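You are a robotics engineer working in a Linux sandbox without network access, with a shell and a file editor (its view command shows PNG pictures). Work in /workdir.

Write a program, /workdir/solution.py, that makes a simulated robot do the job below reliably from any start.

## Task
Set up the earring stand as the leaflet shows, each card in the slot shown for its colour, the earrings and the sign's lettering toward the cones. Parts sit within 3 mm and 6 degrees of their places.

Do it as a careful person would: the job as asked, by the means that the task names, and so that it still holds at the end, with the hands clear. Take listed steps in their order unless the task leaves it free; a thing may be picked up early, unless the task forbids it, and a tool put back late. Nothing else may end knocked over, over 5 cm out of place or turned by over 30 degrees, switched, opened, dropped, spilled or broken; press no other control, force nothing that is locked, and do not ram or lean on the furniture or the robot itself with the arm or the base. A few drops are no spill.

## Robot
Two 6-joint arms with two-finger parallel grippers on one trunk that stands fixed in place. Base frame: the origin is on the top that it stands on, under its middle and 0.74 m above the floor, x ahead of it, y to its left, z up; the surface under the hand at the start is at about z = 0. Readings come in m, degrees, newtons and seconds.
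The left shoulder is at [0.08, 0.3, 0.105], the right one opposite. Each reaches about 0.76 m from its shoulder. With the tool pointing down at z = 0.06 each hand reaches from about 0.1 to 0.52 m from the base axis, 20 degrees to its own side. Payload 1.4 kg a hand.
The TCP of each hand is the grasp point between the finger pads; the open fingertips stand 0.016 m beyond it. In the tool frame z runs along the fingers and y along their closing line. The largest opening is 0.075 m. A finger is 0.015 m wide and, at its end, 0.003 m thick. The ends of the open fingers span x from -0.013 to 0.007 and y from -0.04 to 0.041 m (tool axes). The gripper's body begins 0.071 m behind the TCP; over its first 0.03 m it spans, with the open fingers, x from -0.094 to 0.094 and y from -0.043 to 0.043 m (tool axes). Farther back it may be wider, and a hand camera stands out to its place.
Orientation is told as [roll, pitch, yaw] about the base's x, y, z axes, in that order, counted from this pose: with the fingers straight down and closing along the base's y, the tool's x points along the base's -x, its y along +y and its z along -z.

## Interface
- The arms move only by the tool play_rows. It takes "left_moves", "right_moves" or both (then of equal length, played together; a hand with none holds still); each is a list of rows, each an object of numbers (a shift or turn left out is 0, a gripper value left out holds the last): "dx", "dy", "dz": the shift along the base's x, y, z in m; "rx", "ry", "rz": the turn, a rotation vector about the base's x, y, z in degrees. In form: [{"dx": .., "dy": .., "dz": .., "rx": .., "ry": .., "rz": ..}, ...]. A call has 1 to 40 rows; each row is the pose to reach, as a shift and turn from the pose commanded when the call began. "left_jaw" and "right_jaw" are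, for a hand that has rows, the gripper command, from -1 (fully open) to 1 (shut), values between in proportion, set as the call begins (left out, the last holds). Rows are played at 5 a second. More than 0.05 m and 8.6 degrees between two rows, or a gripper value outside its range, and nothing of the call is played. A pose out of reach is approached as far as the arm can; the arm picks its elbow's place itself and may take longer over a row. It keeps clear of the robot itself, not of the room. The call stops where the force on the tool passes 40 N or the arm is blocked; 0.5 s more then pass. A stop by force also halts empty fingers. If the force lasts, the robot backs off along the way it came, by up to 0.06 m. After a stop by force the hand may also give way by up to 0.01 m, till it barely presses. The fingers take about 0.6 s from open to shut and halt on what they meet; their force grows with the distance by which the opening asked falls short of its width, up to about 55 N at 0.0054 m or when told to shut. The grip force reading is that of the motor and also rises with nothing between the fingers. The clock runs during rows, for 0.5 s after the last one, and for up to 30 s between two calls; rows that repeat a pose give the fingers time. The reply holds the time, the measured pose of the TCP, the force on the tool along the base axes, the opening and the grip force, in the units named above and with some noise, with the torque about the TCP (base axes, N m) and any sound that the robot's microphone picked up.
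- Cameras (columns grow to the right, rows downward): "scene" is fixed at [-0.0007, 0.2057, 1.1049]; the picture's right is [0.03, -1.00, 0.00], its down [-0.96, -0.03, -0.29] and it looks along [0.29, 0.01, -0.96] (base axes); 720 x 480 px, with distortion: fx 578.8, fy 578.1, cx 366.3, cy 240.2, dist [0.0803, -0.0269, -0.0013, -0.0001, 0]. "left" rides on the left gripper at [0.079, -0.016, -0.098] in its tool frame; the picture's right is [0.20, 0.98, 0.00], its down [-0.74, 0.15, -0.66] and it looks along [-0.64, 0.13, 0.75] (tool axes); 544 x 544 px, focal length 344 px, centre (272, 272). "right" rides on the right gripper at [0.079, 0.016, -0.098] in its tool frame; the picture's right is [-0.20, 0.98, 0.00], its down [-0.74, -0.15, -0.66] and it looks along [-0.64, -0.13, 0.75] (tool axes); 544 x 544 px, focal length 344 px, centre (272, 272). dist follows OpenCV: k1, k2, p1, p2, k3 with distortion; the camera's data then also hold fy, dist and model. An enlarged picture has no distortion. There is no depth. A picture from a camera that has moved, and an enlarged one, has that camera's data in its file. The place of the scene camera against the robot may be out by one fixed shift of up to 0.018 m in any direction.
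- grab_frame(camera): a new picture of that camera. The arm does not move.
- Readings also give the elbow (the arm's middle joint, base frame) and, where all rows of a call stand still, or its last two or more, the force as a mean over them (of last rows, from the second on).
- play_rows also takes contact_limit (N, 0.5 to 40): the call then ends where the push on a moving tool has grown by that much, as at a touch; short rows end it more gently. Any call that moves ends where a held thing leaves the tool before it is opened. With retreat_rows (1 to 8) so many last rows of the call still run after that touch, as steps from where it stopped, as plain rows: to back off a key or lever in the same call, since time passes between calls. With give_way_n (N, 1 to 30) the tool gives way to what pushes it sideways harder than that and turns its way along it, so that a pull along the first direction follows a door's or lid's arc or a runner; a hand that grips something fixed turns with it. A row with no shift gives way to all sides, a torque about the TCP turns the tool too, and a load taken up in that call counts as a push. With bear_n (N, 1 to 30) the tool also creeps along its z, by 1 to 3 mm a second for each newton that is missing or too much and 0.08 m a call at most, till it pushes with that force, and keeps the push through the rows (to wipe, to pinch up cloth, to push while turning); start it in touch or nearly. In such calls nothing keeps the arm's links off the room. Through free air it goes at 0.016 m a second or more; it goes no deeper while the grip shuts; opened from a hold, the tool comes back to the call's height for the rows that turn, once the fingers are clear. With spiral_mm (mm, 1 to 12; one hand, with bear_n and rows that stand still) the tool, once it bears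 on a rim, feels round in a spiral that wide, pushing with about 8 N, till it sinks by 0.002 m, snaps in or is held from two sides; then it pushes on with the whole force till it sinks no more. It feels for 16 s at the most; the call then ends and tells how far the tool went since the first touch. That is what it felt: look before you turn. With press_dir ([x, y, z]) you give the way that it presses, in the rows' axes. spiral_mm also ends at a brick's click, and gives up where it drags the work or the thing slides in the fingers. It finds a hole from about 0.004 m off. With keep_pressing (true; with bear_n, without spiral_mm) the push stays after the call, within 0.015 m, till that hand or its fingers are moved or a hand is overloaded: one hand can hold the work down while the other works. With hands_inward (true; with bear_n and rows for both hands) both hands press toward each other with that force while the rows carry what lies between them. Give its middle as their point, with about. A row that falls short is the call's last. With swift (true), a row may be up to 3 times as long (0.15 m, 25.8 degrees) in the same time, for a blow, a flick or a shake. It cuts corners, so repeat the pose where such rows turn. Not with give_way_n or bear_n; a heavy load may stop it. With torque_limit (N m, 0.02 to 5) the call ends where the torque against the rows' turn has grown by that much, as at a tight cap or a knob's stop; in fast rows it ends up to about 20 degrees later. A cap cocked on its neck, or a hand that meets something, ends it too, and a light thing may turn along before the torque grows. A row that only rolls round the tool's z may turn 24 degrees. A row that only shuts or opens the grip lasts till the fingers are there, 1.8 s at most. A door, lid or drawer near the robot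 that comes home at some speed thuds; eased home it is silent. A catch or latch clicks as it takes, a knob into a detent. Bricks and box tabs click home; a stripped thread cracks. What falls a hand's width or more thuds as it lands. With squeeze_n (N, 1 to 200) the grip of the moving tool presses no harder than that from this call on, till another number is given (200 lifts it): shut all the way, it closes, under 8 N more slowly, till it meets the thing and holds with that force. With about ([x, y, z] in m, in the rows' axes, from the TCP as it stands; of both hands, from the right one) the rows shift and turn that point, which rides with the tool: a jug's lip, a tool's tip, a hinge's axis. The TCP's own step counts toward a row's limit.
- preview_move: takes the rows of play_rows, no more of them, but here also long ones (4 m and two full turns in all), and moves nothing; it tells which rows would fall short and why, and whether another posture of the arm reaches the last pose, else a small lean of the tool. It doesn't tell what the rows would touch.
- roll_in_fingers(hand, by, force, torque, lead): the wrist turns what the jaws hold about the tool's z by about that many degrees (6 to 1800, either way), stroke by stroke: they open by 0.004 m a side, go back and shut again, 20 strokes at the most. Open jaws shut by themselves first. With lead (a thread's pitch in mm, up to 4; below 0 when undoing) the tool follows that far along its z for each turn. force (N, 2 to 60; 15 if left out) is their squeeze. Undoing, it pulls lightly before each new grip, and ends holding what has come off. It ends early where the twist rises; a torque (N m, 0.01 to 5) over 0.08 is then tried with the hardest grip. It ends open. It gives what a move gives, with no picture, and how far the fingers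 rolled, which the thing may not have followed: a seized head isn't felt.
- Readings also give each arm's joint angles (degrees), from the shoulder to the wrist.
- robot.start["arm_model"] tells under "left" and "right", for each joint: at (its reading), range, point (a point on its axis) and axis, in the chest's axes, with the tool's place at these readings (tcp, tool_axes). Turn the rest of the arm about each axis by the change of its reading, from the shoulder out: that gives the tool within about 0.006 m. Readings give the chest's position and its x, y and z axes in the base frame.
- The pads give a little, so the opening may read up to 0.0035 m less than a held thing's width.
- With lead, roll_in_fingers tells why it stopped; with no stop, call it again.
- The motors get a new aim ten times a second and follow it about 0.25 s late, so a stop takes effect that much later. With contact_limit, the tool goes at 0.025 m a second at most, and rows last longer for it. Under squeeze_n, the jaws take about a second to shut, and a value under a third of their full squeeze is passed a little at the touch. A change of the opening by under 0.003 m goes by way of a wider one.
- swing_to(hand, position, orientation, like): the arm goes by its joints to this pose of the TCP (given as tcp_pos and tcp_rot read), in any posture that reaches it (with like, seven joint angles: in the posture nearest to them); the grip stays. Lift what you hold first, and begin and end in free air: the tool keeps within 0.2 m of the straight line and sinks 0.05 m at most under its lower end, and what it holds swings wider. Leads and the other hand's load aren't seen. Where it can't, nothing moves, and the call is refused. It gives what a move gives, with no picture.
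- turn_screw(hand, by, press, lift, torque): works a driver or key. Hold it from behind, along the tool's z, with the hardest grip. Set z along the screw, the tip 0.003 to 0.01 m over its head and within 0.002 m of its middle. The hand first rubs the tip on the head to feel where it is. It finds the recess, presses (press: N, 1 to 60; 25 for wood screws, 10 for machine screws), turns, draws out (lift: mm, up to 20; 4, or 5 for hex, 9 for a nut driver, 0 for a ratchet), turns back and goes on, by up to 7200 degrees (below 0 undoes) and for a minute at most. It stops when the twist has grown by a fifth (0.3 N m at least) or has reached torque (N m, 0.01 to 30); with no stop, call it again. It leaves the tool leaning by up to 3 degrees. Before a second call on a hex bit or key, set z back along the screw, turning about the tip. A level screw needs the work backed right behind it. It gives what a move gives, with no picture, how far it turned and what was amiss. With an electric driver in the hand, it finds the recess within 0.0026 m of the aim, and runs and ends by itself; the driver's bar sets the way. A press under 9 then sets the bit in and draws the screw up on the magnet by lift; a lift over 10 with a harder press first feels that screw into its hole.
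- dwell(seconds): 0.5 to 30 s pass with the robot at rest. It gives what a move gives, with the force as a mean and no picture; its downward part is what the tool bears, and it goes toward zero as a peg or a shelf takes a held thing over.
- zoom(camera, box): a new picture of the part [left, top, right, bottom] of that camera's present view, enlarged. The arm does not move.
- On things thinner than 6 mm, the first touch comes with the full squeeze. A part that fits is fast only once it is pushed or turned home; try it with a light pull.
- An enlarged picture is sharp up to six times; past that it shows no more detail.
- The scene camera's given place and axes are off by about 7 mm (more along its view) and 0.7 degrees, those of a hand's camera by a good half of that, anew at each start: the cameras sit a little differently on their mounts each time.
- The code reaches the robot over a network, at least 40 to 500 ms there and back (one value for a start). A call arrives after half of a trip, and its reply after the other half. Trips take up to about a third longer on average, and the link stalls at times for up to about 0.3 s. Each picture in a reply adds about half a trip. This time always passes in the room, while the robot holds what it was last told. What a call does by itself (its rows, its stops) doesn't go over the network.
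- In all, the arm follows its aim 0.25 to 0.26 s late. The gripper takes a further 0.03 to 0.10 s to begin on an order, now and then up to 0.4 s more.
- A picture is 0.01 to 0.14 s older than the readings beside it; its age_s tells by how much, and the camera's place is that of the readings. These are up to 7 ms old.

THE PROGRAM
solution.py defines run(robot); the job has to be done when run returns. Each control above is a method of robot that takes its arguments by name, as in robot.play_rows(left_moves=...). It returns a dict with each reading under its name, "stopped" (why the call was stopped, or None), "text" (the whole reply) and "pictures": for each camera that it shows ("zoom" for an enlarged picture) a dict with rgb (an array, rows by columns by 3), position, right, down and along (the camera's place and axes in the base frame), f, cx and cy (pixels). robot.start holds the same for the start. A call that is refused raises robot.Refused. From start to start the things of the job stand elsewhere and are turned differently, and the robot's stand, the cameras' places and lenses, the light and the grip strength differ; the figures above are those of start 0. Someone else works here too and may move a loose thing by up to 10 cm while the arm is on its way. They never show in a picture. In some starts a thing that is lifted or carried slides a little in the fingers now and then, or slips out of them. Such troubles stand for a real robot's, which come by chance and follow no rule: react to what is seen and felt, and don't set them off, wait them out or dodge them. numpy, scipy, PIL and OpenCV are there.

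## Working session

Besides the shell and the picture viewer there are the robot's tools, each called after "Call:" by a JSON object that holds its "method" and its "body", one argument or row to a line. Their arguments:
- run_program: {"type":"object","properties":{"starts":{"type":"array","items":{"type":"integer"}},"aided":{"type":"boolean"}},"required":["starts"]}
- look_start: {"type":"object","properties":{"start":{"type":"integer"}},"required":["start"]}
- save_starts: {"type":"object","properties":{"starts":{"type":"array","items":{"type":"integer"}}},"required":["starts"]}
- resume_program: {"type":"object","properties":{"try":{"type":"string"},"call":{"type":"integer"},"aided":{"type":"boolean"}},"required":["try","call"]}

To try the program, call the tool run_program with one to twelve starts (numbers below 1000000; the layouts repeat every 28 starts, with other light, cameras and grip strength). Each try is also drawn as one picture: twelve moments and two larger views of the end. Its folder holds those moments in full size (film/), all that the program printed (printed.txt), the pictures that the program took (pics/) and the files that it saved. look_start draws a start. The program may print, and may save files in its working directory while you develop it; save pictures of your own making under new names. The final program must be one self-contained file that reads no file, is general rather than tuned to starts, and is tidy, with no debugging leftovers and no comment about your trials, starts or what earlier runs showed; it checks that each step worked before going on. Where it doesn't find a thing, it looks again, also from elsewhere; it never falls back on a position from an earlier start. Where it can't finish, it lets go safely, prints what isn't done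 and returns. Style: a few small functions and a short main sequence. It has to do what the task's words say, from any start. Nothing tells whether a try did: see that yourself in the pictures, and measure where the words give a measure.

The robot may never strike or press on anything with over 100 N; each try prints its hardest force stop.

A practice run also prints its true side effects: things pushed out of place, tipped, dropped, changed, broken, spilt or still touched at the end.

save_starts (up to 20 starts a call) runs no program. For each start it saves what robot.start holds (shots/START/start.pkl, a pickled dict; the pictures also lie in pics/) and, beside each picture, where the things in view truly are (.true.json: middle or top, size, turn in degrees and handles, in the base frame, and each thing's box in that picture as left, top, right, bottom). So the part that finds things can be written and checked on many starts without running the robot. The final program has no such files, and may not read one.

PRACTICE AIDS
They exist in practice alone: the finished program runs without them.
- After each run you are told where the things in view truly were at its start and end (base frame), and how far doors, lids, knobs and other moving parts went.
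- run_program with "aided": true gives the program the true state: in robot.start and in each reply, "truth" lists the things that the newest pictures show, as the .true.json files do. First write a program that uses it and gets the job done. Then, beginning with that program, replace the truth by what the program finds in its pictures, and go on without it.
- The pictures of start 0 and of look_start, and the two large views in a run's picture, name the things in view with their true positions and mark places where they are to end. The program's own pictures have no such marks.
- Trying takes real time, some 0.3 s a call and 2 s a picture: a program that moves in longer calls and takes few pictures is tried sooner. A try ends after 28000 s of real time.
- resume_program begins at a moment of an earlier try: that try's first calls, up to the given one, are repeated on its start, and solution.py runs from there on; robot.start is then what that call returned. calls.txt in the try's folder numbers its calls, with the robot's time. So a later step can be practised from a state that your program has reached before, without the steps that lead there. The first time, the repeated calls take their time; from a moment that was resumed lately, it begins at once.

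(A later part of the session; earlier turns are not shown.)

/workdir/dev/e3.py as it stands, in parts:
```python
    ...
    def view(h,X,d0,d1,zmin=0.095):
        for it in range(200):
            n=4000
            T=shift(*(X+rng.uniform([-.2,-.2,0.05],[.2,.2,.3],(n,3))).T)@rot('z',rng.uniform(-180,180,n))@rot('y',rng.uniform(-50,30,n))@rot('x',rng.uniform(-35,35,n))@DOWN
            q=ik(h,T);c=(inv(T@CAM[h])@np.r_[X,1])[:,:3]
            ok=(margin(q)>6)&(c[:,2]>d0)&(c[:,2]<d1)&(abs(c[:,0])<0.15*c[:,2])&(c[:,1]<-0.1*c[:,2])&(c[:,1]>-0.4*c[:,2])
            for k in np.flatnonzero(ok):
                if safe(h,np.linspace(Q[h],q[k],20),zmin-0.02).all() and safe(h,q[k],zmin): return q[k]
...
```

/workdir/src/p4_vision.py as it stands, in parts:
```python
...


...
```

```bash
USUAL_SAG, PLAY, FULL_OPENING = np.array([0, 0.1, 0.1, 0.5, 0.6, 0.3]), 0.1, 0.075
BLADE = ((15.3, -5, 6.2, 2.5), (-13, -27.1, 7.1, 7), (-51, -54.4, 8.3, 21.5))


def finger_shape(sign):
    cuts = [box((back, front), (0, sign * thick), [z]) for z, back, front, thick in BLADE]
    return Shape((BLACK, [np.vstack(cuts[:2]), np.vstack(cuts[1:])]),
                 (None, [box((-97, 10), (-sign * 4, sign * 27), (-46, -88)), box((-97, 10), (0, -sign * 42), (-55, -88))]))


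def hand_spheres(side):
    """Rows of x, y, z, radius and the share of the opening by which each moves, in the tool's axes."""
    blade = ((14.5, -7, 3), (10, -11, 3.6), (5, -16, 4.2), (-1, -21, 5), (-8, -27, 6), (-16, -34, 8.5),
             (-25, -45, 12.5), (-36, -60, 17), (-48, -90, 23), (-60, -96, 25))
    fingers = [(x, sign * t / 2, z, t / 2, sign * 500) for sign in (1, -1) for z, back, t in blade
               for x in np.linspace(back + t / 2, 7 - t / 2, int((7 - back - t) / max(t, 9)) + 2)]
    body = [(x, y, -78, 15, 0) for x in np.linspace(-83, -4, 4) for y in np.linspace(-32, 32, 4)]
    camera = [(88, -16 * side, -107, 22, 0)] + [(x, -side * (x + 44) / 8, x / 9 - 121, 9, 0) for x in range(-5, 75, 13)]
    motor = [(-80, 0, -98, 19, 0)] + [(-44, 0, z, 34, 0) for z in (-105, -135, -166)]
    return np.array(fingers + body + camera + motor) * MM


LINK_SPHERES = ((0, (-20, 0, -60), 52), (0, (0, 0, 0), 55), (1, (0, 0, 70), 40), (1, (0, 0, 125), 40),
                (1, (0, 0, 185), 42), (2, (0, 0, 0), 58), (2, (55, 0, 25), 52), (2, (110, 0, 14), 40),
                (2, (160, 0, 9), 40), (2, (210, 0, 4), 40), (3, (0, 0, 0), 48), (3, (45, 0, -45), 38), (3, (60, 0, -74), 38))


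def joint_frames(side, q):
    """The frames after each of the six joints of an ideal arm, and that of its tool."""
    steps = (shift(0.06, 0.3 * side, 0.105) @ rot("z", q[..., 0]), shift(0.02) @ rot("y", q[..., 1]),
             shift(z=UPPER_ARM) @ rot("y", q[..., 2] - 103.76), shift(FOREARM) @ rot("y", q[..., 3] - 76.24),
             shift(z=-WRIST) @ rot("x", q[..., 4]), rot("z", q[..., 5]), DOWN @ TOOL)
    frames = [steps[0]]
    for step in steps[1:]:
        frames.append(frames[-1] @ step)
    return frames


def joint_angles(side, T):
    """The joint angles of an ideal arm for tool poses T; NaN where it can't reach."""
    wrist = (T @ inv(TOOL))[..., :3, 3] - [0.06, 0.3 * side, 0.105]
    heading = np.arctan2(wrist[..., 1], wrist[..., 0]) / RAD
    M = rot("z", -heading) @ T @ DOWN
    pitch = np.arctan2(M[..., 0, 2], M[..., 2, 2])
    out = np.hypot(wrist[..., 0], wrist[..., 1]) - 0.02 + WRIST * np.sin(pitch)
    up = wrist[..., 2] + WRIST * np.cos(pitch)
    cos = (out ** 2 + up ** 2 - UPPER_ARM ** 2 - FOREARM ** 2) / (2 * UPPER_ARM * FOREARM)
    bend = np.arccos(np.where(abs(cos) <= 1, cos, np.nan))
    shoulder = (np.arctan2(out, up) - np.arctan2(FOREARM * np.sin(bend), UPPER_ARM + FOREARM * np.cos(bend))) / RAD
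    elbow = bend / RAD + 13.76
    return np.stack([heading, shoulder, elbow, pitch / RAD + 180 - shoulder - elbow,
                     -np.arcsin(np.clip(M[..., 1, 2], -1, 1)) / RAD, np.arctan2(M[..., 1, 0], M[..., 1, 1]) / RAD], -1)


def joint_room(q):
    """How many degrees each posture keeps from the joints' ends."""
    return np.nan_to_num(np.minimum(q - JOINT_LOW, JOINT_HIGH - q).min(-1), nan=-99)


def weight_torques(side, q):
    frames = joint_frames(side, q)
    torques = np.zeros(q.shape)
    for link, place, mass in MASSES:
        point = (frames[link] @ np.r_[place, 1])[..., :3]
        for joint, F in enumerate(frames[:link + 1]):
            lever, axis = point - F[..., :3, 3], F[..., :3, JOINT_AXES[joint]]
            torques[..., joint] += 9.81 * mass * (lever[..., 0] * axis[..., 1] - lever[..., 1] * axis[..., 0])
    return torques


def camera_pose(picture):
    T = shift(*picture["position"])
    T[:3, :3] = Rotation.from_matrix(np.transpose([picture[k] for k in ("right", "down", "along")])).as_matrix()
    return T


class Arm:
    """An arm as its motors read it (q), and what is known of the errors of these readings."""

    def __init__(self, belief, name, start):
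        self.belief, self.name, self.side = belief, name, 1 if name == "left" else -1
        self.base = Thing(belief, name).put(None, shift(0.06, 0.3 * self.side, 0), (7, 7, 4, 0.7, 0.7, 0.7),
                                            shift(-0.06, -0.3 * self.side, 0))
        self.zero = belief.add(np.array([1, 1, 1.5, 2, 2, 2]) * RAD)
        self.sag = belief.add(np.array([0, 0.1, 0.1, 0.4, 0.4, 0.4]) * RAD)
        self.play = belief.add(np.full(6, 0.1 * RAD))
        self.wander = belief.add(np.full(6, 0.1 * RAD))
        self.fingers = [Thing(belief, "finger", finger_shape(sign)).put(self, EYE, np.zeros(6)) for sign in (1, -1)]
        self.hand = hand_spheres(self.side)
        self.q, self.slack, self.load = None, np.zeros(6), None
        self.read(start)
        self.aim = self.reading
        self.camera = Thing(belief, name).put(self, inv(self.reading) @ camera_pose(start["pictures"][name]),
                                              (2.5, 3, 5, 0.3, 0.3, 0.3))

    def read(self, reply):
        roll, pitch, yaw = reply[self.name + "_tcp_rot"]
        self.reading = shift(*reply[self.name + "_tcp_pos"]) @ rot("z", yaw) @ rot("y", pitch) @ rot("x", roll) @ DOWN
        self.opening = reply[self.name + "_opening"]
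        for sign, finger in zip((1, -1), self.fingers):
            finger.pivot = shift(y=sign * self.opening / 2)
        q = joint_angles(self.side, self.reading)
        moved = q - (q if self.q is None else self.q)
        keep = np.exp(-norm(moved) / 25)
        self.belief.fade(self.wander, keep, np.full(6, 0.1 * RAD * np.sqrt(1 - keep ** 2)))
        self.q, self.slack = q, np.clip(self.slack + moved / PLAY, -1, 1)
        self.torques, self.memo = weight_torques(self.side, q), (None, None)

    def errors(self, torques):
        """By how many degrees the joints truly lie off their readings."""
        x = self.belief.x / RAD
        return x[self.zero] + (USUAL_SAG + x[self.sag]) * torques + x[self.play] * self.slack + x[self.wander]

    def frames(self, q=None):
        """The true frames of joints and tool at readings q, or now."""
        if q is not None:
            return list(self.base.pose() @ joint_frames(self.side, q + self.errors(weight_torques(self.side, q))))
        if self.memo[0] != self.belief.x.tobytes():
            self.memo = self.belief.x.tobytes(), self.frames(self.q)
        return self.memo[1]

    def pose(self):
        return self.frames()[-1]

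    def solve(self, T):
        """The readings at which the tool truly is at poses T."""
        q = joint_angles(self.side, inv(self.base.pose()) @ T)
        return q - self.errors(weight_torques(self.side, q - self.errors(self.torques)))

    def motion(self):
        M = self.base.motion()
        turns = np.transpose([adjoint(F)[:, 3 + axis] for F, axis in zip(self.frames(), JOINT_AXES)])
        M[:, self.zero] = M[:, self.wander] = turns
        M[:, self.sag], M[:, self.play] = turns * self.torques, turns * self.slack
        return M

    def hand_points(self, opening):
        return self.hand[:, :3] + np.multiply.outer(opening, self.hand[:, 4:] * [0, 1, 0])

    def spheres(self, q=None, opening=None):
        """Middles and radii of spheres that cover the links and then the hand."""
        frames = self.frames(q)
        middles = [apply(frames[link], np.array([place]) * MM) for link, place, _ in LINK_SPHERES]
        middles.append(apply(frames[-1], self.hand_points(self.opening if opening is None else opening)))
        return np.concatenate(middles, -2), np.r_[[radius * MM for *_, radius in LINK_SPHERES], self.hand[:, 3]]

E
cat > p4_vision.py <<'E'

# ---------------------------------------------------------------- seeing

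Edges = namedtuple("Edges", "points pixels normals owners")
GOOD_MATCH = 0.55


class View:
    """A picture, with the camera that took it and the things that may show in it."""

    def __init__(self, picture, camera, things, arms):
        self.image, self.camera = picture["rgb"].astype(np.float32), camera
        self.f, self.centre = picture["f"], np.array([picture["cx"], picture["cy"]]) - 0.5
        self.size, self.things, self.arms = np.array(self.image.shape[1::-1]), things, arms

    def project(self, points):
        return self.f * points[..., :2] / np.maximum(points[..., 2:], 1e-3) + self.centre

    def rays(self, pixels):
        return np.c_[(pixels - self.centre) / self.f, np.ones(len(pixels))]

    def inside(self, pixels, rim=0):
        return ((pixels >= rim) & (pixels < self.size - 1 - rim)).all(-1)

    def scene(self):
        """Each thing that has a place, with its pose in the camera's axes."""
        back = inv(self.camera.pose())
        return {thing: back @ thing.pose() for thing in self.things if thing.pivot is not None}

    def render(self, scene, pixels):
        """The depth, colour and surface normal to expect at these pixels."""
        rays, up = self.rays(pixels), self.camera.pose()[2, :3]
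        depth, colour, normal = np.full(len(rays), np.inf), np.full(rays.shape, np.nan), np.zeros(rays.shape)
        for thing, T in scene.items():
            far, face = thing.shape.cast(-T[:3, 3] @ T[:3, :3], rays @ T[:3, :3])
            k = far < depth
            depth[k], colour[k] = far[k], thing.shape.colours[face[k]]
            normal[k] = thing.shape.planes[face[k], :3] @ T[:3, :3].T
        return depth, colour * (0.72 + 0.28 * normal @ up)[:, None], normal


def sample(image, pixels):
    flat = pixels.reshape(-1, pixels.shape[-2], 2).astype(np.float32)
    values = cv2.remap(image, flat, None, cv2.INTER_LINEAR, borderMode=cv2.BORDER_REPLICATE)
    return values.reshape(pixels.shape[:-1] + image.shape[2:])


def behind_arms(camera, arms, points, berth=0.003):
    """Which points of the room an arm hides from a camera."""
    eye = camera.pose()[:3, 3]
    far = norm(points - eye, axis=1)
    hidden = np.zeros(len(points), bool)
    for arm in arms:
        middles, radii = arm.spheres()
        k = radii > (0.035 if arm is camera.parent else 0.008)
        along = (points - eye) @ (middles[k] - eye).T / far[:, None]
        aside = ((middles[k] - eye) ** 2).sum(1) - along ** 2
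        hidden |= ((aside < (radii[k] + berth) ** 2) & (along > 0) & (along < far[:, None])).any(1)
    return hidden


def outline(view, scene, things, step=7):
    """Points on those edges of the things that should show in the picture."""
    points, directions, owners = [], [], []
    for index, thing in enumerate(things):
        T, edges = scene[thing], thing.shape.edges
        first, second = [((inv(T)[:3, 3] - edges[:, 0]) * edges[:, k]).sum(1) > 0 for k in (2, 3)]
        edges = edges[np.where((edges[:, 2] * edges[:, 3]).sum(1) < 0.8, first | second, first != second)]
        a, b = apply(T, edges[:, 0]), apply(T, edges[:, 1])
        counts = norm(b - a, axis=1) * view.f / np.maximum((a + b)[:, 2] / 2, 0.1) / step
        counts = (counts + np.arange(len(counts)) * 0.618 % 1).astype(int)
        k = np.repeat(np.arange(len(counts)), counts)
        share = (np.arange(len(k)) - (np.cumsum(counts) - counts)[k] + 0.5) / counts[k]
        points.append(a[k] + share[:, None] * (b - a)[k])
        directions.append((b - a)[k])
        owners.append(np.full(len(k), index))
    P, D, owners = np.vstack(points), np.vstack(directions), np.concatenate(owners)
    normals = (D[:, :2] * P[:, 2:] - P[:, :2] * D[:, 2:])[:, ::-1] * [1, -1]
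    edges = Edges(P, view.project(P), normals / (norm(normals, axis=1, keepdims=True) + 1e-12), owners)
    edges = some(edges, (P[:, 2] > 0.02) & view.inside(edges.pixels, 3))
    depth, colour, normal = [np.split(v, 2) for v in view.render(scene, astride(edges, 0.05))]
    with np.errstate(invalid="ignore"):
        shows = (abs(depth[0] - depth[1]) > MM) | ((normal[0] * normal[1]).sum(1) < 0.8)
        shows |= abs(colour[0] - colour[1]).sum(1) > 30
    edges = some(edges, shows & (abs(np.minimum(*depth) - edges.points[:, 2]) < MM))
    return some(edges, ~behind_arms(view.camera, view.arms, apply(view.camera.pose(), edges.points)))


def some(edges, which):
    return Edges(*[column[which] for column in edges])


def astride(edges, pixels):
    return np.vstack([edges.pixels + pixels * edges.normals, edges.pixels - pixels * edges.normals])


def contrast(view, scene, edges, pixels):
    """The step in log colour to expect across each edge point."""
    a, b = np.split(np.log(view.render(scene, astride(edges, pixels))[1] + 15), 2)
    return np.nan_to_num(a - b)


def sensitivity(view, things, edges, root):
    """How each edge point moves and turns, and its edge shifts in the picture, with the belief's modes."""
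    back, own = adjoint(inv(view.camera.pose())), view.camera.motion()
    motion = np.array([back @ (thing.motion() - own) @ root for thing in things])[edges.owners]
    P = edges.points
    across = np.c_[edges.normals, -(edges.normals * P[:, :2]).sum(1) / P[:, 2]] * view.f / P[:, 2:]
    return motion, np.einsum("nk,nkm->nm", np.c_[across, np.cross(P, across)], motion)


def agreement(seen, expected):
    """How well steps in log colour agree with the expected ones, from about 0 to 1."""
    size = norm(expected, axis=-1)
    sure = np.clip(size / 0.5 - 0.3, 0, 1)
    strength = np.sqrt(np.einsum("...k,...k", seen, seen))
    along = np.einsum("...nk,nk->...n", seen, (expected / (size[:, None] + 1e-9)).astype(np.float32))
    return sure * np.maximum(along, -0.05) / (strength + 0.15 + 0.2 * size) + (1 - sure) * 0.4 * strength / (strength + 0.2)


def coarse_fit(view, scene, things, edges, root):
    """The mix of the belief's modes that lays the edges best on the picture, by annealed random search."""
    edges = some(edges, rng.permutation(len(edges.points))[:240])
    motion, slopes = sensitivity(view, things, edges, root)
    _, spread, modes = np.linalg.svd(slopes / np.sqrt(len(slopes)), full_matrices=False)
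    if spread[0] < 0.8:
        return np.zeros(root.shape[1])
    count = min(9, (spread > 0.4).sum())
    spread, modes = spread[:count], modes[:count]
    motion = np.moveaxis(motion @ modes.T, -1, 0)
    moves = (motion[..., :3] + np.cross(motion[..., 3:], edges.points)).astype(np.float32)
    turns, points = motion[..., 3:].astype(np.float32), edges.points.astype(np.float32)
    width = np.clip(norm(spread) / 3, 1.5, 9)
    trials = rng.normal(size=(int(np.clip(40 * norm(spread) ** 1.5, 300, 2500)), count))
    trials[0] = 0
    while True:
        expected = contrast(view, scene, edges, width)
        image = np.log(cv2.GaussianBlur(view.image, (0, 0), 0.4 * width) + 15)
        for _ in range(2):
            move, turn = [np.tensordot(trials.astype(np.float32), part, 1) for part in (moves, turns)]
            pixels = view.project(points + move + np.cross(turn, move) / 2)
            steps = sample(image, pixels + width * edges.normals) - sample(image, pixels - width * edges.normals)
            score = np.where(view.inside(pixels), agreement(steps, expected), 0.15).mean(1) - 0.003 * (trials ** 2).sum(1)
            best = trials[np.argsort(-score)[:30]]
            noise = rng.normal(size=(400, count)) / np.sqrt(2 + (spread / (0.7 * width)) ** 2)
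            trials = np.vstack([best, best[(rng.random(400) ** 2 * 30).astype(int)] + noise])
        if width <= 1.5:
            return best[0] @ modes
        width = max(1.5, width * 0.6)


def measure(view, edges, expected, reach):
    """How far from each edge point, along its normal, the picture has such an edge, and how plainly."""
    places = np.arange(-reach - 1.5, reach + 1.6, 0.5)
    line = edges.pixels + places[:, None, None] * edges.normals
    profile = sum(sample(view.image, line + aside * edges.normals[:, ::-1] * [1, -1]) for aside in (-2, 0, 2)) / 3
    steps, places = (profile[4:] - profile[:-4]) / (profile.mean(0) + 15), places[2:-2]
    size = norm(expected, axis=1)
    steps = np.where(size > 0.4, np.einsum("tnk,nk->tn", steps, expected) / (size + 1e-9), norm(steps, axis=2))
    peaks = np.where((steps[1:-1] >= steps[2:]) & (steps[1:-1] > steps[:-2]), steps[1:-1], 0)
    k = (peaks * np.exp(-(places[1:-1, None] / reach) ** 2)).argmax(0)
    each = np.arange(len(k))
    a, b, c = steps[k, each], steps[k + 1, each], steps[k + 2, each]
    weights = np.clip((peaks[k, each] - 0.04) / 0.2, 0, 1)
    return np.where(weights > 0, places[k + 1] + 0.25 * (c - a) / np.maximum(2 * b - a - c, 1e-6), 0), weights


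def align(view, things):
    """Corrects the belief by the things' edges. Tells of each thing that should show how well it matched."""
    belief = view.camera.belief
    before, root, scene = belief.x.copy(), belief.root(), view.scene()
    edges = outline(view, scene, things)
    if len(edges.points) < 10:
        return {}
    mix = coarse_fit(view, scene, things, edges, root)
    for reach in (3, 2):
        belief.x = before + root @ mix
        scene = view.scene()
        edges = outline(view, scene, things)
        if len(edges.points) < 10:
            belief.x = before
            return {}
        expected = contrast(view, scene, edges, 1.5)
        offsets, weights = measure(view, edges, expected, reach)
        slopes = sensitivity(view, things, edges, root)[1]
        offsets += slopes @ mix
        counts = np.bincount(edges.owners, minlength=len(things))
        trust = weights / (0.3 + (0.25 * MM * view.f / edges.points[:, 2]) ** 2) / (1 + counts[edges.owners] / 60)
        for width in (2, 1.2, 0.8, 0.6):
            weighted = slopes.T * trust / (1 + ((offsets - slopes @ mix) / width) ** 2) ** 2
            mix = np.linalg.solve(weighted @ slopes + np.eye(len(mix)), weighted @ offsets)
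    plain = np.clip(norm(expected, axis=1) / 0.5, 0.2, 1)
    tolerance = np.maximum(1, 0.4 * MM * view.f / edges.points[:, 2])
    found = (weights > 0.2) & (abs(offsets - slopes @ mix) < tolerance)
    due, met = [np.bincount(edges.owners, w, len(things)) for w in (plain, plain * found)]
    match = met / (due + 1e-9)
    weighted = weighted * ((match > GOOD_MATCH) & (due >= 8))[edges.owners]
    gain = inv(weighted @ slopes + np.eye(len(mix)))
    belief.x, belief.cov = before + root @ gain @ weighted @ offsets, root @ gain @ root.T
    return {thing: match[i] for i, thing in enumerate(things) if due[i] >= 8}

E
cat > t1.py <<'E'
import glob
for f in sorted(glob.glob('/workdir/src/p[1-4]_*.py')): exec(compile(open(f).read(),f,'exec'))
import pickle,time,sys
sys.path.insert(0,'/workdir/dev');from mont import mont
np.set_printoptions(precision=2,suppress=True,linewidth=170)
o=pickle.load(open('../runs/007_start9/e3.pkl','rb'));st=pickle.load(open('../shots/9/start.pkl','rb'))
B=Belief();arms={h:Arm(B,h,st) for h in ('left','right')}
fl=lambda x,y,a,z=0:shift(x,y,z)@rot('z',a)
FL=(4,4,.1,.05,.05,2)
T=[Thing(B,'plinth',PLINTH).put(None,fl(.294,.043,-92),FL),Thing(B,'pb',PART_BOARD).put(None,fl(.339,.355,-90),FL),Thing(B,'cb',CARD_BOARD).put(None,fl(.339,-.26,-90),FL)]
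T+=[Thing(B,'side',SIDE).put(T[1],shift(x,.109,.029)@rot('z',90),(1,2,.5,.3,2,.5)) for x in (-.075,.069)]
T+=[Thing(B,'sign',SIGN).put(T[1],shift(0,.039,.009),(2,1,.5,3,.2,.5)),Thing(B,'rail',RAIL).put(None,fl(.309,.355,-90,.009),FL),Thing(B,'cone',CONE).put(None,fl(.155,-.084,0),(4,4,1,0,0,0))]
T+=[Thing(B,c,CARDS[c]).put(T[2],shift(CARD_X[i%4]*MM,-.005+.08*(i//4),.012),(1,1,.3,4,.3,1)) for i,c in enumerate('orange pink yellow white green black red blue'.split())]
for t in T[:3]:t.seen=True
table=Thing(B,'table',TABLE).put(None,EYE,np.zeros(6))
ALLT=T+[table]+[f for a in arms.values() for f in a.fingers]
for h,a in arms.items():
    v=View(st['pictures'][h],a.camera,a.fingers+[Thing(B,'b',Shape((GREY,[box((-2000,2000),(-2000,2000),(300,310))]))).put(a,EYE,np.zeros(6))],[])
    print(align(v,a.fingers).values(),B.x[a.camera.block]/UNITS,np.sqrt(np.diag(B.cov))[a.camera.block]/UNITS)
for h,tag,q,r,pic in o:
    for a in arms.values(): a.read(r)
    if pic is None: continue
    a=arms[h];t0=time.time();v=View(pic,a.camera,ALLT,arms.values())
    rel=lambda:inv(T[0].pose())@a.pose()
    M=adjoint(inv(a.pose()))@(a.motion()-T[0].motion());sd=np.sqrt(np.diag(M@B.cov@M.T))/UNITS
    X=rel();m=align(v,[t for t in T if t.seen])
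    for t in T:
        if not t.seen: m.update(align(v,[t]))
    for t in m: t.seen|=m[t]>GOOD_MATCH
    print(h[0],tag,change(EYE,inv(X)@rel())/UNITS,sd,'%.1fs'%(time.time()-t0),' '.join('%s%.0f'%(t.name[:3],x*100) for t,x in m.items()))
for a in arms.values():
    for b in (a.base.block,a.camera.block): print(B.x[b]/UNITS,np.sqrt(np.diag(B.cov))[b]/UNITS)
    for b in (a.zero,a.sag,a.play): print(B.x[b]/RAD,np.sqrt(np.diag(B.cov))[b]/RAD)
for t in T: print(t.name,B.x[t.block]/UNITS)
E
export OMP_NUM_THREADS=1; time python t1.py | awk 'NR<32 || NR>62'
```

```text
dict_values([np.float64(0.8226415094184409), np.float64(0.8647686832586334)]) [ 3.1   3.84 -3.74 -0.    0.14  0.08] [0.66 0.42 0.4  0.21 0.25 0.15]
dict_values([np.float64(0.8561643835469829), np.float64(0.9077490774740267)]) [-4.89  2.84 -1.43 -0.18 -0.12  0.16] [0.64 0.42 0.33 0.21 0.25 0.14]
l plinth [ 9.29 -2.6   2.11  1.17  1.88  0.34] [11.9  12.64 10.4   2.68  2.23  3.21] 1.2s pli98 pb3 cb87 rai84 gre55 bla76
l plinth [-5.97  1.61 -0.08  0.52 -0.95  0.11] [3.18 3.17 3.38 1.07 0.71 0.75] 1.1s pli83 cb78 rai27 bla100 sig98 ora88 gre96 red93 blu100
l plinth [-0.45 -0.68  0.06  0.13 -0.07 -0.04] [1.12 1.93 1.43 0.42 0.28 0.29] 0.6s pli97 pb0 cb86 gre60 bla80 red84 pin42
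l plinth [-0.69 -0.89 -0.65 -0.11 -0.34  0.23] [1.05 1.27 1.54 0.28 0.45 0.38] 0.7s pli72 pb40 cb89 sig100 rai87 ora68 bla88 red80 blu65 sid93 pin54 yel83
l plinth [-0.2   0.05  0.36  0.08  0.03  0.  ] [0.91 0.91 1.   0.3  0.22 0.34] 0.4s pli80 pb2 cb89 sig86 rai82 gre82 bla81 red79 blu70
l plinth [-0.25 -0.63 -0.35  0.04 -0.05  0.08] [0.99 0.81 1.06 0.27 0.23 0.29] 0.5s pli93 cb87 gre68 bla91 red55
l plinth [ 0.15  0.08 -0.24  0.    0.01 -0.06] [0.76 0.82 0.81 0.22 0.16 0.28] 0.4s pli80 cb84 sig100 rai44 ora90 yel81 gre96 bla93 red87 blu91 pin93
l plinth [ 0.06  0.08 -0.12 -0.05 -0.07 -0.04] [0.7  0.83 0.86 0.23 0.17 0.25] 0.4s pli91 cb88 gre94 con77
l plinth [ 0.53  0.21 -0.15 -0.06  0.11 -0.03] [0.62 0.8  0.78 0.21 0.15 0.27] 0.3s pli85 pb6 cb81 gre81 bla66 red61
l plinth [-0.28 -0.31  0.2   0.08 -0.08 -0.06] [0.65 0.79 0.84 0.23 0.19 0.28] 0.4s pli80 pb24 cb90 rai100 ora90 pin60 gre90 bla82 red87 blu64
l plinth [-0.12 -0.33 -0.12  0.03  0.01 -0.07] [0.7  0.76 0.84 0.21 0.15 0.28] 0.3s pli85 cb82 gre85
l plinth [ 0.06  0.66 -0.13 -0.06  0.03  0.02] [0.76 0.73 0.79 0.16 0.21 0.26] 0.4s pli72 cb89 gre90
l plinth [-0.44  0.01 -0.04  0.01 -0.12 -0.06] [0.59 0.78 0.75 0.22 0.15 0.25] 0.4s pli91 pb39 cb90 rai96 ora96 pin88
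l plinth [-1.15  0.52 -0.25 -0.12 -0.19  0.14] [0.7  0.7  0.77 0.15 0.2  0.27] 0.4s pli70 cb89 con89 gre70
l plinth [-0.77 -0.17  0.34  0.01 -0.08 -0.04] [0.7  0.68 0.76 0.17 0.18 0.25] 0.5s pli78 pb26 cb88 rai93 ora82 gre49
l plinth [-0.29 -0.37  0.51 -0.01 -0.01 -0.07] [0.61 0.74 0.78 0.21 0.13 0.26] 0.4s pli89 pb28 sig85 rai94
l plinth [-0.47  0.    0.36 -0.08 -0.13  0.09] [0.73 0.7  0.88 0.2  0.13 0.24] 0.4s pli69 pb56 cb78 sid81 sig72
l plinth [ 0.08 -0.1  -0.03 -0.05 -0.02  0.14] [0.68 0.67 0.78 0.17 0.16 0.25] 0.4s pli96 pb58 cb73 sig90 rai92
l plinth [ 0.08 -0.05 -0.09  0.07  0.03 -0.01] [0.72 0.58 0.64 0.13 0.19 0.24] 0.4s pli86 pb38 sid72 sig98 rai95
l plinth [ 0.15 -0.28 -0.04  0.06  0.08  0.05] [0.62 0.55 0.61 0.14 0.18 0.24] 0.4s pli87 pb65 cb87 sid83 sig100 rai100 ora100 gre89
l plinth [-0.28  0.12  0.14  0.02 -0.05  0.09] [0.58 0.76 0.81 0.2  0.13 0.24] 0.3s pli94 pb14 cb84 rai90 ora70 gre72 bla93 red74
l plinth [-0.19  0.19 -0.16 -0.04 -0.03 -0.13] [0.76 0.53 0.64 0.15 0.19 0.24] 0.4s pli96 pb15 cb93 sig97 rai89 ora84 pin80 yel94 gre90 bla100 red100 blu70
l step [-0.34  0.66  0.2  -0.1  -0.03 -0.09] [0.73 0.63 0.69 0.12 0.19 0.24] 0.4s pli84 pb39 cb91 sid64 sig92 rai92
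l fine [ 0.22 -0.34  0.01  0.05  0.05  0.04] [0.25 0.21 0.35 0.07 0.08 0.19] 0.3s pli72 pb36 cb83 sid66 sig88 rai89
l fine [-0.29  0.02 -0.03 -0.01 -0.05  0.07] [0.22 0.22 0.35 0.07 0.07 0.2 ] 0.3s pli76 pb38 cb58 sid64 sig89 rai90
l fine [ 0.07 -0.19  0.12  0.03  0.03  0.03] [0.22 0.22 0.35 0.06 0.07 0.19] 0.3s pli75 pb36 cb78 sid64 sig92 rai86
l fine [ 0.02 -0.13  0.02  0.02  0.01  0.02] [0.25 0.24 0.36 0.06 0.08 0.19] 0.3s pli67 pb39 cb87 sid64 sig92 rai92
l fine [-0.02  0.06 -0.09 -0.02 -0.01  0.02] [0.26 0.22 0.36 0.06 0.08 0.19] 0.3s pli67 pb33 cb88 sid68 sig92 rai90
l fine [ 0.06  0.07  0.   -0.02  0.02  0.01] [0.21 0.21 0.35 0.06 0.07 0.19] 0.3s pli68 pb35 cb89 sid62 sig92 rai90
l fine [ 0.04  0.08 -0.    0.    0.   -0.04] [0.2  0.19 0.34 0.05 0.06 0.19] 0.3s pli80 pb37 cb79 sid67 sig92 rai90
l fine [ 0.01 -0.13  0.05  0.02  0.01  0.01] [0.2  0.19 0.34 0.05 0.06 0.19] 0.3s pli81 pb37 cb90 sid64 sig92 rai93
l fine [-0.15  0.   -0.02 -0.   -0.03  0.  ] [0.22 0.21 0.35 0.06 0.07 0.19] 0.3s pli81 pb39 cb90 sid63 sig92 rai88
l fine [-0.    0.02  0.04 -0.01  0.01  0.03] [0.18 0.18 0.33 0.05 0.06 0.19] 0.3s pli82 pb36 cb90 sid64 sig92 rai87
l fine [ 0.   -0.   -0.02 -0.01  0.01  0.03] [0.2  0.18 0.34 0.05 0.06 0.19] 0.3s pli84 pb40 cb83 sid64 sig92 rai90
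l parts [ 0.13 -0.03 -0.04 -0.    0.06 -0.03] [0.55 0.72 0.71 0.19 0.15 0.24] 0.3s pli78 pb67 sig81 rai68
l parts [ 0.28  0.4  -0.11 -0.04  0.13  0.06] [0.58 0.65 0.64 0.18 0.14 0.24] 0.5s pli99 pb71 sid88 sig99 rai83
l parts [ 0.06  0.3  -0.05 -0.01  0.08  0.06] [0.59 0.58 0.51 0.15 0.16 0.25] 0.4s pli97 pb89 sid87 sig100 rai95 sid97
l parts [-0.75 -0.39  0.09  0.12 -0.11 -0.04] [0.9  0.62 0.56 0.13 0.19 0.23] 0.4s pli94 pb91 sid94 sid88 sig98 rai92
l parts [ 0.11  0.37  0.   -0.12 -0.01 -0.04] [0.78 0.59 0.59 0.14 0.18 0.22] 0.3s pli100 pb94 sid91 sid93 sig99
l parts [-0.08 -0.15  0.12 -0.    0.    0.07] [0.76 0.62 0.59 0.13 0.18 0.23] 0.4s pli91 pb95 sid95 sid86 sig98 rai98
l parts [ 0.01 -0.11 -0.03  0.03  0.01  0.04] [0.69 0.63 0.65 0.16 0.17 0.23] 0.4s pb94 sid95 sid75 sig97 rai93
l parts [-0.04 -0.08  0.02 -0.01  0.    0.04] [0.64 0.64 0.62 0.13 0.17 0.24] 0.3s pb94 sid92 sid82 sig98
l parts [-0.08 -0.23 -0.15  0.04  0.02  0.05] [0.65 0.74 0.66 0.18 0.13 0.24] 0.4s pli91 pb74 sid92 sid98 sig96 rai85
l parts [ 0.21 -0.36 -0.28  0.05  0.04 -0.02] [0.56 0.67 0.7  0.18 0.13 0.23] 0.5s pli99 pb81 sid91 sid82 sig98 rai55
r plinth [-0.4  -0.28 -5.   -0.18 -0.97  0.02] [12.31 12.62 10.13  2.51  2.29  2.64] 0.9s pli96 pb74 cb91 sid91 sid78 sig59 rai91 ora97 gre100
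r plinth [ 1.34 -0.61 -0.93 -0.17  0.1  -0.1 ] [1.99 2.04 2.73 0.5  0.5  0.38] 0.3s pli84 pb71 sid92 sig71 rai98
r plinth [-0.08 -0.08  0.21 -0.01  0.18  0.02] [1.32 1.31 1.18 0.33 0.34 0.33] 0.2s pli91 pb54 sig54 rai97
r plinth [-0.24 -0.79 -0.41  0.07 -0.04 -0.14] [1.97 1.29 1.58 0.4  0.49 0.37] 0.4s pli92 pb83 cb92 sid96 sid73 sig96 rai91 con79 ora95
r plinth [ 0.63  0.44  0.91  0.39  0.18 -0.27] [0.99 0.92 0.98 0.27 0.3  0.32] 0.4s pli72 pb60 cb91 sid84 sid76 sig99 rai97 ora96 gre86 bla100
r plinth [ 0.13  0.04  0.07 -0.05  0.05 -0.02] [0.9  0.86 0.77 0.2  0.19 0.27] 0.4s pli96 pb80 cb89 sid87 sid68 sig61 rai81 con75 ora98
r plinth [ 0.03  0.06 -0.93 -0.15 -0.06  0.03] [0.92 0.82 0.97 0.19 0.2  0.28] 0.4s pli90 pb73 cb98 sid97 sid83 sig99 rai84
r plinth [ 0.26  0.04  0.11 -0.02  0.06  0.  ] [0.93 0.7  0.97 0.2  0.16 0.26] 0.4s pli93 pb68 cb100 sig95 rai100 con83
r plinth [-0.13  0.93  1.41 -0.43 -0.06 -0.1 ] [0.9  0.79 0.83 0.24 0.21 0.27] 0.4s pli93 pb78 cb100 sid92 sid85 sig90 rai77 con89
r plinth [-0.37 -1.35 -0.43  0.25 -0.11 -0.19] [0.88 0.9  1.   0.2  0.16 0.28] 0.3s pli86 pb69 cb76 sid95 sig62 rai90 ora96 gre99
r plinth [ 0.54  0.06 -0.16 -0.09  0.09  0.1 ] [0.73 0.74 0.74 0.18 0.14 0.25] 0.4s pli95 pb78 cb100 sid76 sid80 sig59 rai86 con84 ora98
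r plinth [ 0.17  0.75 -0.46 -0.05  0.06  0.1 ] [0.73 0.74 0.86 0.18 0.13 0.24] 0.3s pli82 pb66 cb100 sig80 rai94 con76
r plinth [-0.05  0.01  0.34 -0.04  0.1  -0.03] [0.74 0.61 0.61 0.14 0.17 0.25] 0.3s pli98 pb69 cb100 sid90 sid67 sig79 rai100 ora81
r plinth [ 0.09 -0.07  0.3   0.01  0.07  0.02] [0.77 0.64 0.73 0.13 0.19 0.23] 0.4s pli93 pb55 cb89 sid76 sid72 sig68 rai96 ora95 gre100
r cards [ 0.53  0.62 -0.48 -0.06  0.01 -0.12] [0.68 0.66 0.67 0.17 0.19 0.23] 0.5s pli100 cb95 ora98 pin50 yel64 gre68 bla74 red77 blu100 whi79
r cards [-0.04  0.21 -0.22  0.01 -0.02 -0.05] [0.64 0.59 0.63 0.12 0.19 0.23] 0.4s pli99 cb93 ora88 pin42 yel62 whi81 gre80 bla76 red85 blu92
r cards [ 0.11  0.42 -0.34 -0.15 -0.07 -0.24] [0.64 0.84 0.75 0.21 0.17 0.24] 0.3s cb90 ora40 pin76 yel73 whi65 bla73 red98 blu65
r cards [ 0.76  0.87 -0.46  0.01  0.17 -0.04] [0.67 0.7  0.8  0.21 0.16 0.25] 0.3s pli99 cb95 ora85 pin80 yel72 whi74 red71 blu93
r cards [-0.14  0.06  0.12  0.   -0.03  0.01] [0.57 0.67 0.64 0.18 0.12 0.24] 0.3s pli89 cb87 con60
r cards [ 0.07  0.19 -0.08 -0.02  0.05  0.04] [0.52 0.6  0.69 0.17 0.12 0.23] 0.3s pli69 cb97 con83
[10.94  1.38 -0.87  0.13 -1.06 -0.  ] [2.11 2.   0.81 0.07 0.08 0.58]
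[ 3.32  3.69 -3.62 -0.07  0.04  0.11] [0.37 0.14 0.21 0.03 0.12 0.13]
[-0.08  0.3  -0.2   2.08  0.13  0.48] [0.61 0.1  0.44 0.19 0.06 0.18]
[-0.   -0.05  0.04 -0.14  0.08  0.  ] [0.   0.01 0.07 0.09 0.14 0.4 ]
[-0.11 -0.01  0.01 -0.   -0.06 -0.01] [0.01 0.01 0.01 0.01 0.01 0.01]
[ 5.29 -1.27 -2.75 -0.07 -0.4  -0.13] [2.65 2.03 1.12 0.09 0.1  0.58]
[-4.6   2.36 -1.67 -0.47 -0.23  0.16] [0.34 0.16 0.24 0.04 0.12 0.12]
[-0.18 -0.26 -0.93  1.73  1.07  0.3 ] [0.61 0.12 0.48 0.27 0.09 0.18]
[ 0.   -0.04  0.01 -0.24  0.07 -0.  ] [0.   0.02 0.08 0.13 0.21 0.4 ]
[-0.1  -0.02  0.   -0.03 -0.   -0.01] [0.03 0.03 0.03 0.03 0.03 0.02]
plinth [ 0.02 -1.23  0.1   0.03 -0.02 -0.37]
pb [-0.55 -1.55 -0.04 -0.02  0.02  0.11]
cb [ 0.36 -0.07 -0.06 -0.04 -0.08  0.13]
side [ 0.04  0.27  0.15  0.05 -0.28 -0.27]
side [-0.21 -0.06  0.25  0.08 -0.31 -0.45]
sign [ 0.11  0.27 -0.06  1.11 -0.16 -0.15]
rail [-0.34 -1.16  0.    0.03  0.05  0.05]
cone [-1.28 -0.59 -0.22 -0.   -0.   -0.  ]
orange [-0.35 -0.02  0.33  4.09  0.1   0.09]
pink [-0.13  0.21 -0.35  4.37 -0.01  0.19]
yellow [-0.26  0.18 -0.28  4.35 -0.01 -0.35]
white [ 0.08 -0.29  0.27  3.85 -0.01  0.09]
green [-0.25 -0.23  0.18  3.82  0.08 -0.13]
black [-0.11 -0.11 -0.2   3.13  0.01  0.26]
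red [-0.12 -0.11 -0.13  3.56  0.07  0.03]
blue [-0.08  0.15  0.07  3.68  0.05 -0.28]
real	0m38.847s
user	0m37.245s
sys	0m0.838s
```

```bash
cd /workdir/src; export OMP_NUM_THREADS=1; cat > overlay.py <<'E'
def overlay(view, things, s=1.5):
    im = cv2.resize((255 * (view.image[..., ::-1] / 255.) ** 0.7).astype(np.uint8), None, fx=s, fy=s, interpolation=cv2.INTER_CUBIC)
    scene = view.scene(); things = [t for t in things if t in scene]
    e = outline(view, scene, things, 5)
    if len(e.points):
        r, w = measure(view, e, contrast(view, scene, e, 1.5), 2)
        for u, a, b in zip(e.pixels, r, w):
            cv2.circle(im, tuple(int(x) for x in ((u + 0.5) * s - 0.5) * 16), 16, (0, 255, 0) if b > 0.2 and abs(a) < 1 else (0, 0, 255), -1, cv2.LINE_AA, 4)
    return im
E
cat >> t1.py <<'E'
E
sed -e "s/^for h,tag,q,r,pic in o:/exec(open('overlay.py').read());ims=[]\nfor h,tag,q,r,pic in o[:13]:/" -e "s/^    print(h\[0\],tag.*/    ims.append(overlay(v,T))/" t1.py > t2.py; echo "mont([ims[i] for i in (0,4,9,12)],2,'../v/a.png')" >> t2.py; python t2.py >/dev/null
```

```text
(no output)
```

View /workdir/v/a.png

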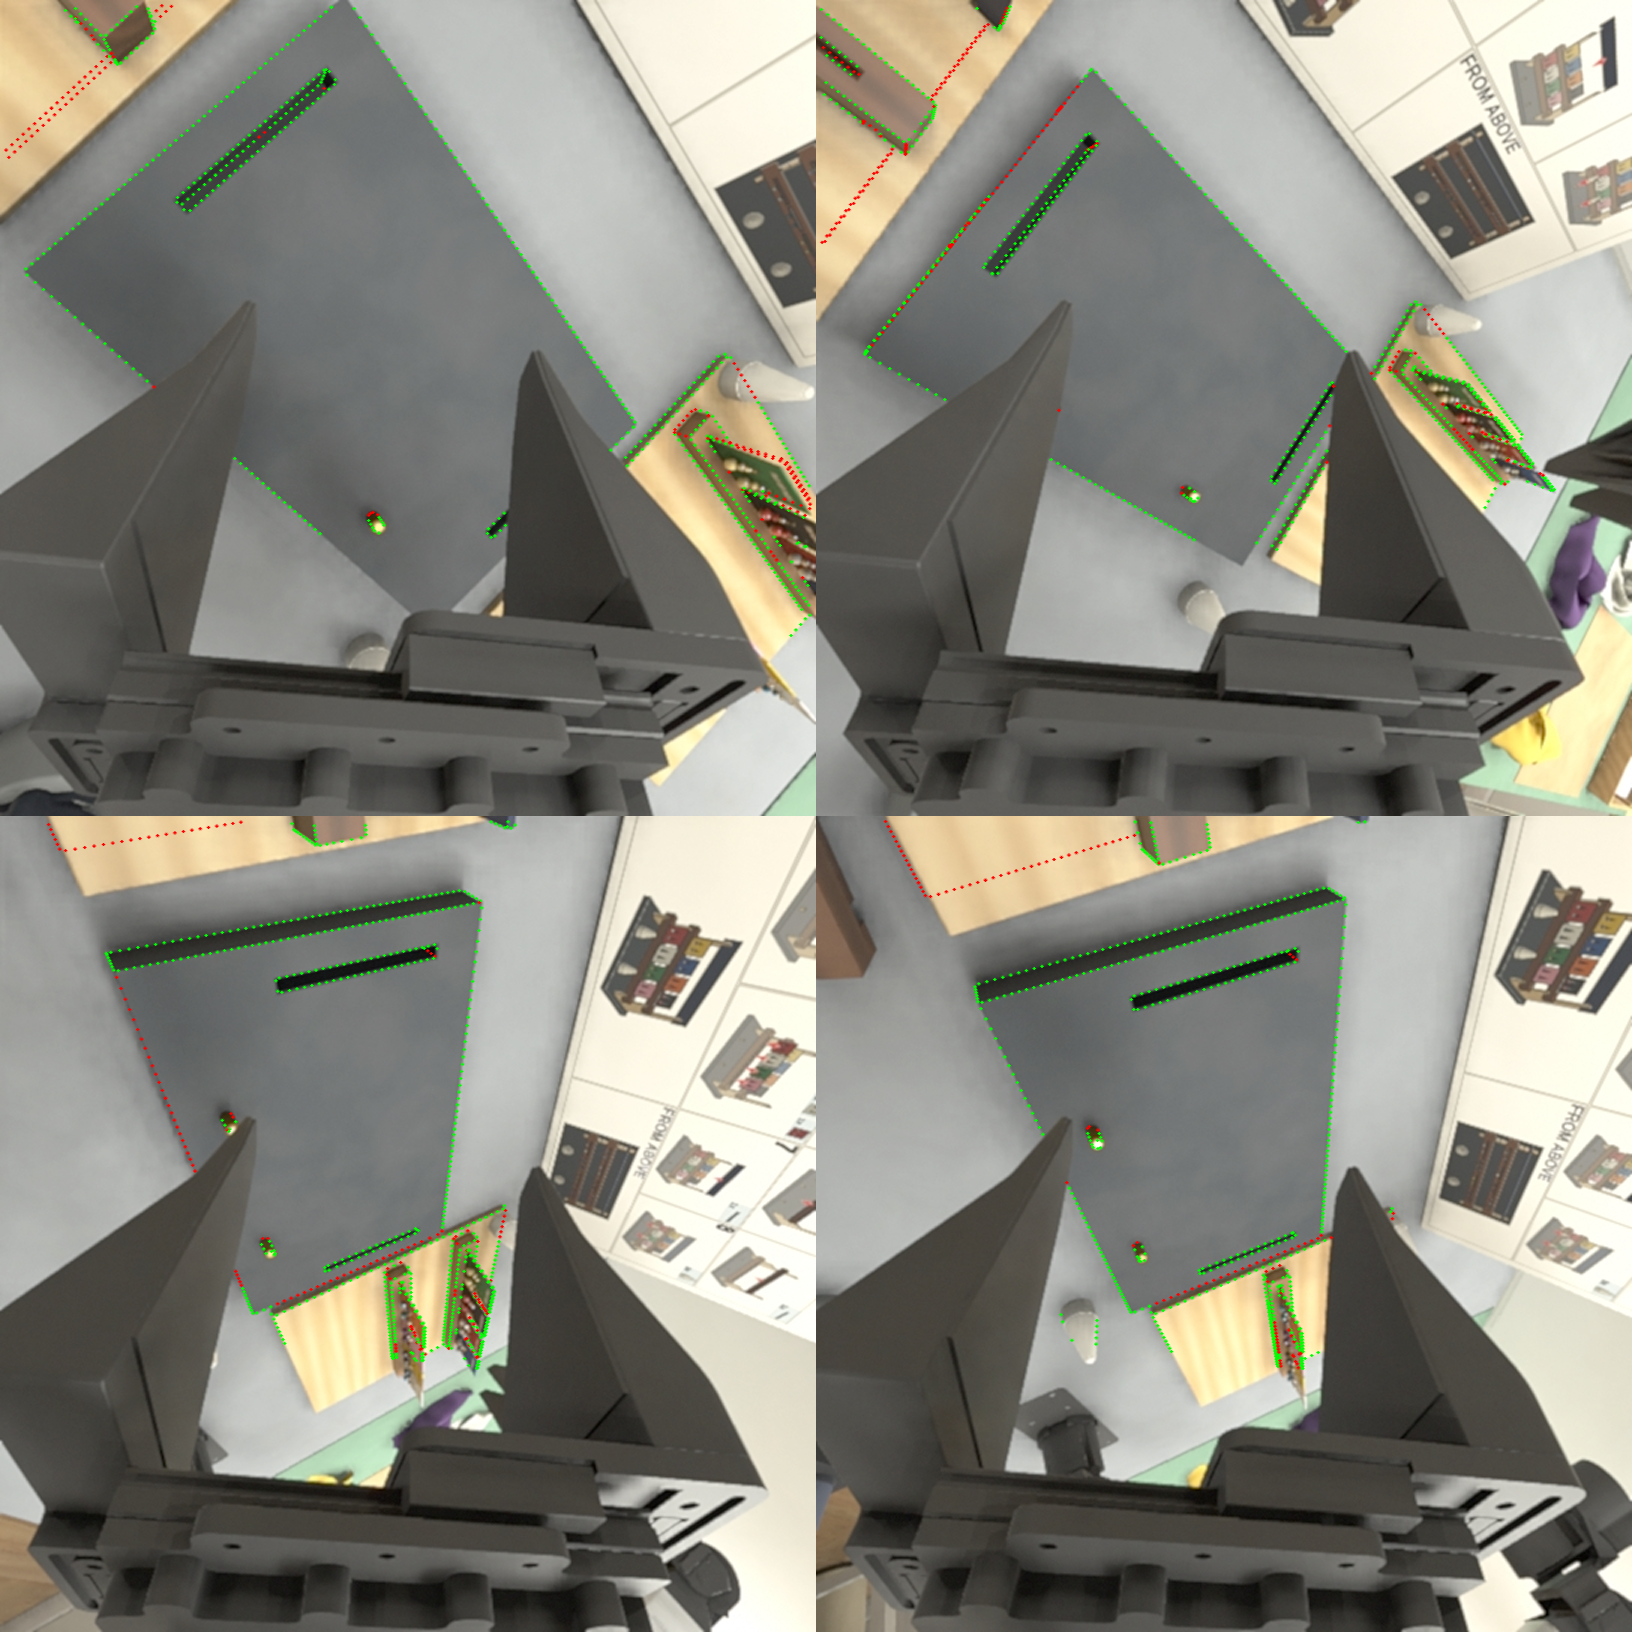

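```bash
cd /workdir; python - <<'E'
import json,glob,collections,numpy as np
S=collections.defaultdict(list)
for f in glob.glob('shots/*/pics/*.true.json'):
    for t in json.load(open(f))['things']: S[t['name']].append(t)
for k,v in S.items():
    print(k,len(v),np.array([t['size'] for t in v]).min(0),np.array([t['size'] for t in v]).max(0),{a for t in v for a in t})
print(S['earring stand leaflet'][:2]); print(S['rail board'][:1])
print([ (round(t['centre'][2],3),t.get('tilt')) for t in S['slotted rail'] if t.get('tilt')])
E
```

```text
slate plinth 120 [0.28  0.184 0.036] [0.28  0.184 0.036] {'yaw', 'box', 'size', 'foot_top_z', 'tilt', 'centre', 'name'}
stepped side 240 [0.006 0.122 0.201] [0.006 0.122 0.201] {'yaw', 'box', 'size', 'foot_top_z', 'tilt', 'centre', 'name'}
slotted rail 240 [0.27  0.022 0.026] [0.27  0.022 0.026] {'yaw', 'box', 'size', 'foot_top_z', 'tilt', 'centre', 'name'}
ring cone 237 [0.028 0.027 0.054] [0.028 0.027 0.054] {'yaw', 'box', 'size', 'foot_top_z', 'tilt', 'centre', 'name'}
red display card 120 [0.048 0.009 0.064] [0.048 0.009 0.064] {'yaw', 'box', 'size', 'foot_top_z', 'tilt', 'centre', 'name'}
white display card 120 [0.048 0.009 0.064] [0.048 0.009 0.064] {'yaw', 'box', 'size', 'foot_top_z', 'tilt', 'centre', 'name'}
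green display card 120 [0.048 0.009 0.064] [0.048 0.009 0.064] {'yaw', 'box', 'size', 'foot_top_z', 'tilt', 'centre', 'name'}
pink display card 120 [0.048 0.009 0.064] [0.048 0.009 0.064] {'yaw', 'box', 'size', 'foot_top_z', 'tilt', 'centre', 'name'}
yellow display card 114 [0.048 0.009 0.064] [0.048 0.009 0.064] {'yaw', 'box', 'size', 'foot_top_z', 'tilt', 'centre', 'name'}
blue display card 120 [0.048 0.009 0.064] [0.048 0.009 0.064] {'yaw', 'box', 'size', 'foot_top_z', 'tilt', 'centre', 'name'}
orange display card 114 [0.048 0.009 0.064] [0.048 0.009 0.064] {'yaw', 'box', 'size', 'foot_top_z', 'tilt', 'centre', 'name'}
black display card 120 [0.048 0.009 0.064] [0.048 0.009 0.064] {'yaw', 'box', 'size', 'foot_top_z', 'tilt', 'centre', 'name'}
earring sign 120 [0.27  0.004 0.048] [0.27  0.004 0.048] {'yaw', 'box', 'size', 'foot_top_z', 'tilt', 'centre', 'name'}
card board 15 [0.26  0.26  0.023] [0.26  0.26  0.023] {'yaw', 'box', 'size', 'foot_top_z', 'tilt', 'centre', 'name'}
[]
[]
[(0.019, 3), (0.019, 3), (0.019, 3), (0.019, 3), (0.019, 3), (0.019, 3), (0.02, 8), (0.02, 8), (0.02, 8), (0.019, 3), (0.019, 3), (0.019, 3), (0.019, 10), (0.019, 10), (0.019, 10), (0.019, 3), (0.019, 3), (0.019, 3), (0.019, 3), (0.019, 3), (0.019, 3), (0.02, 8), (0.02, 8), (0.02, 8), (0.019, 3), (0.019, 3), (0.019, 3), (0.019, 8), (0.019, 8), (0.019, 8), (0.019, 10), (0.019, 10), (0.019, 10), (0.02, 6), (0.02, 6), (0.02, 6)]
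```

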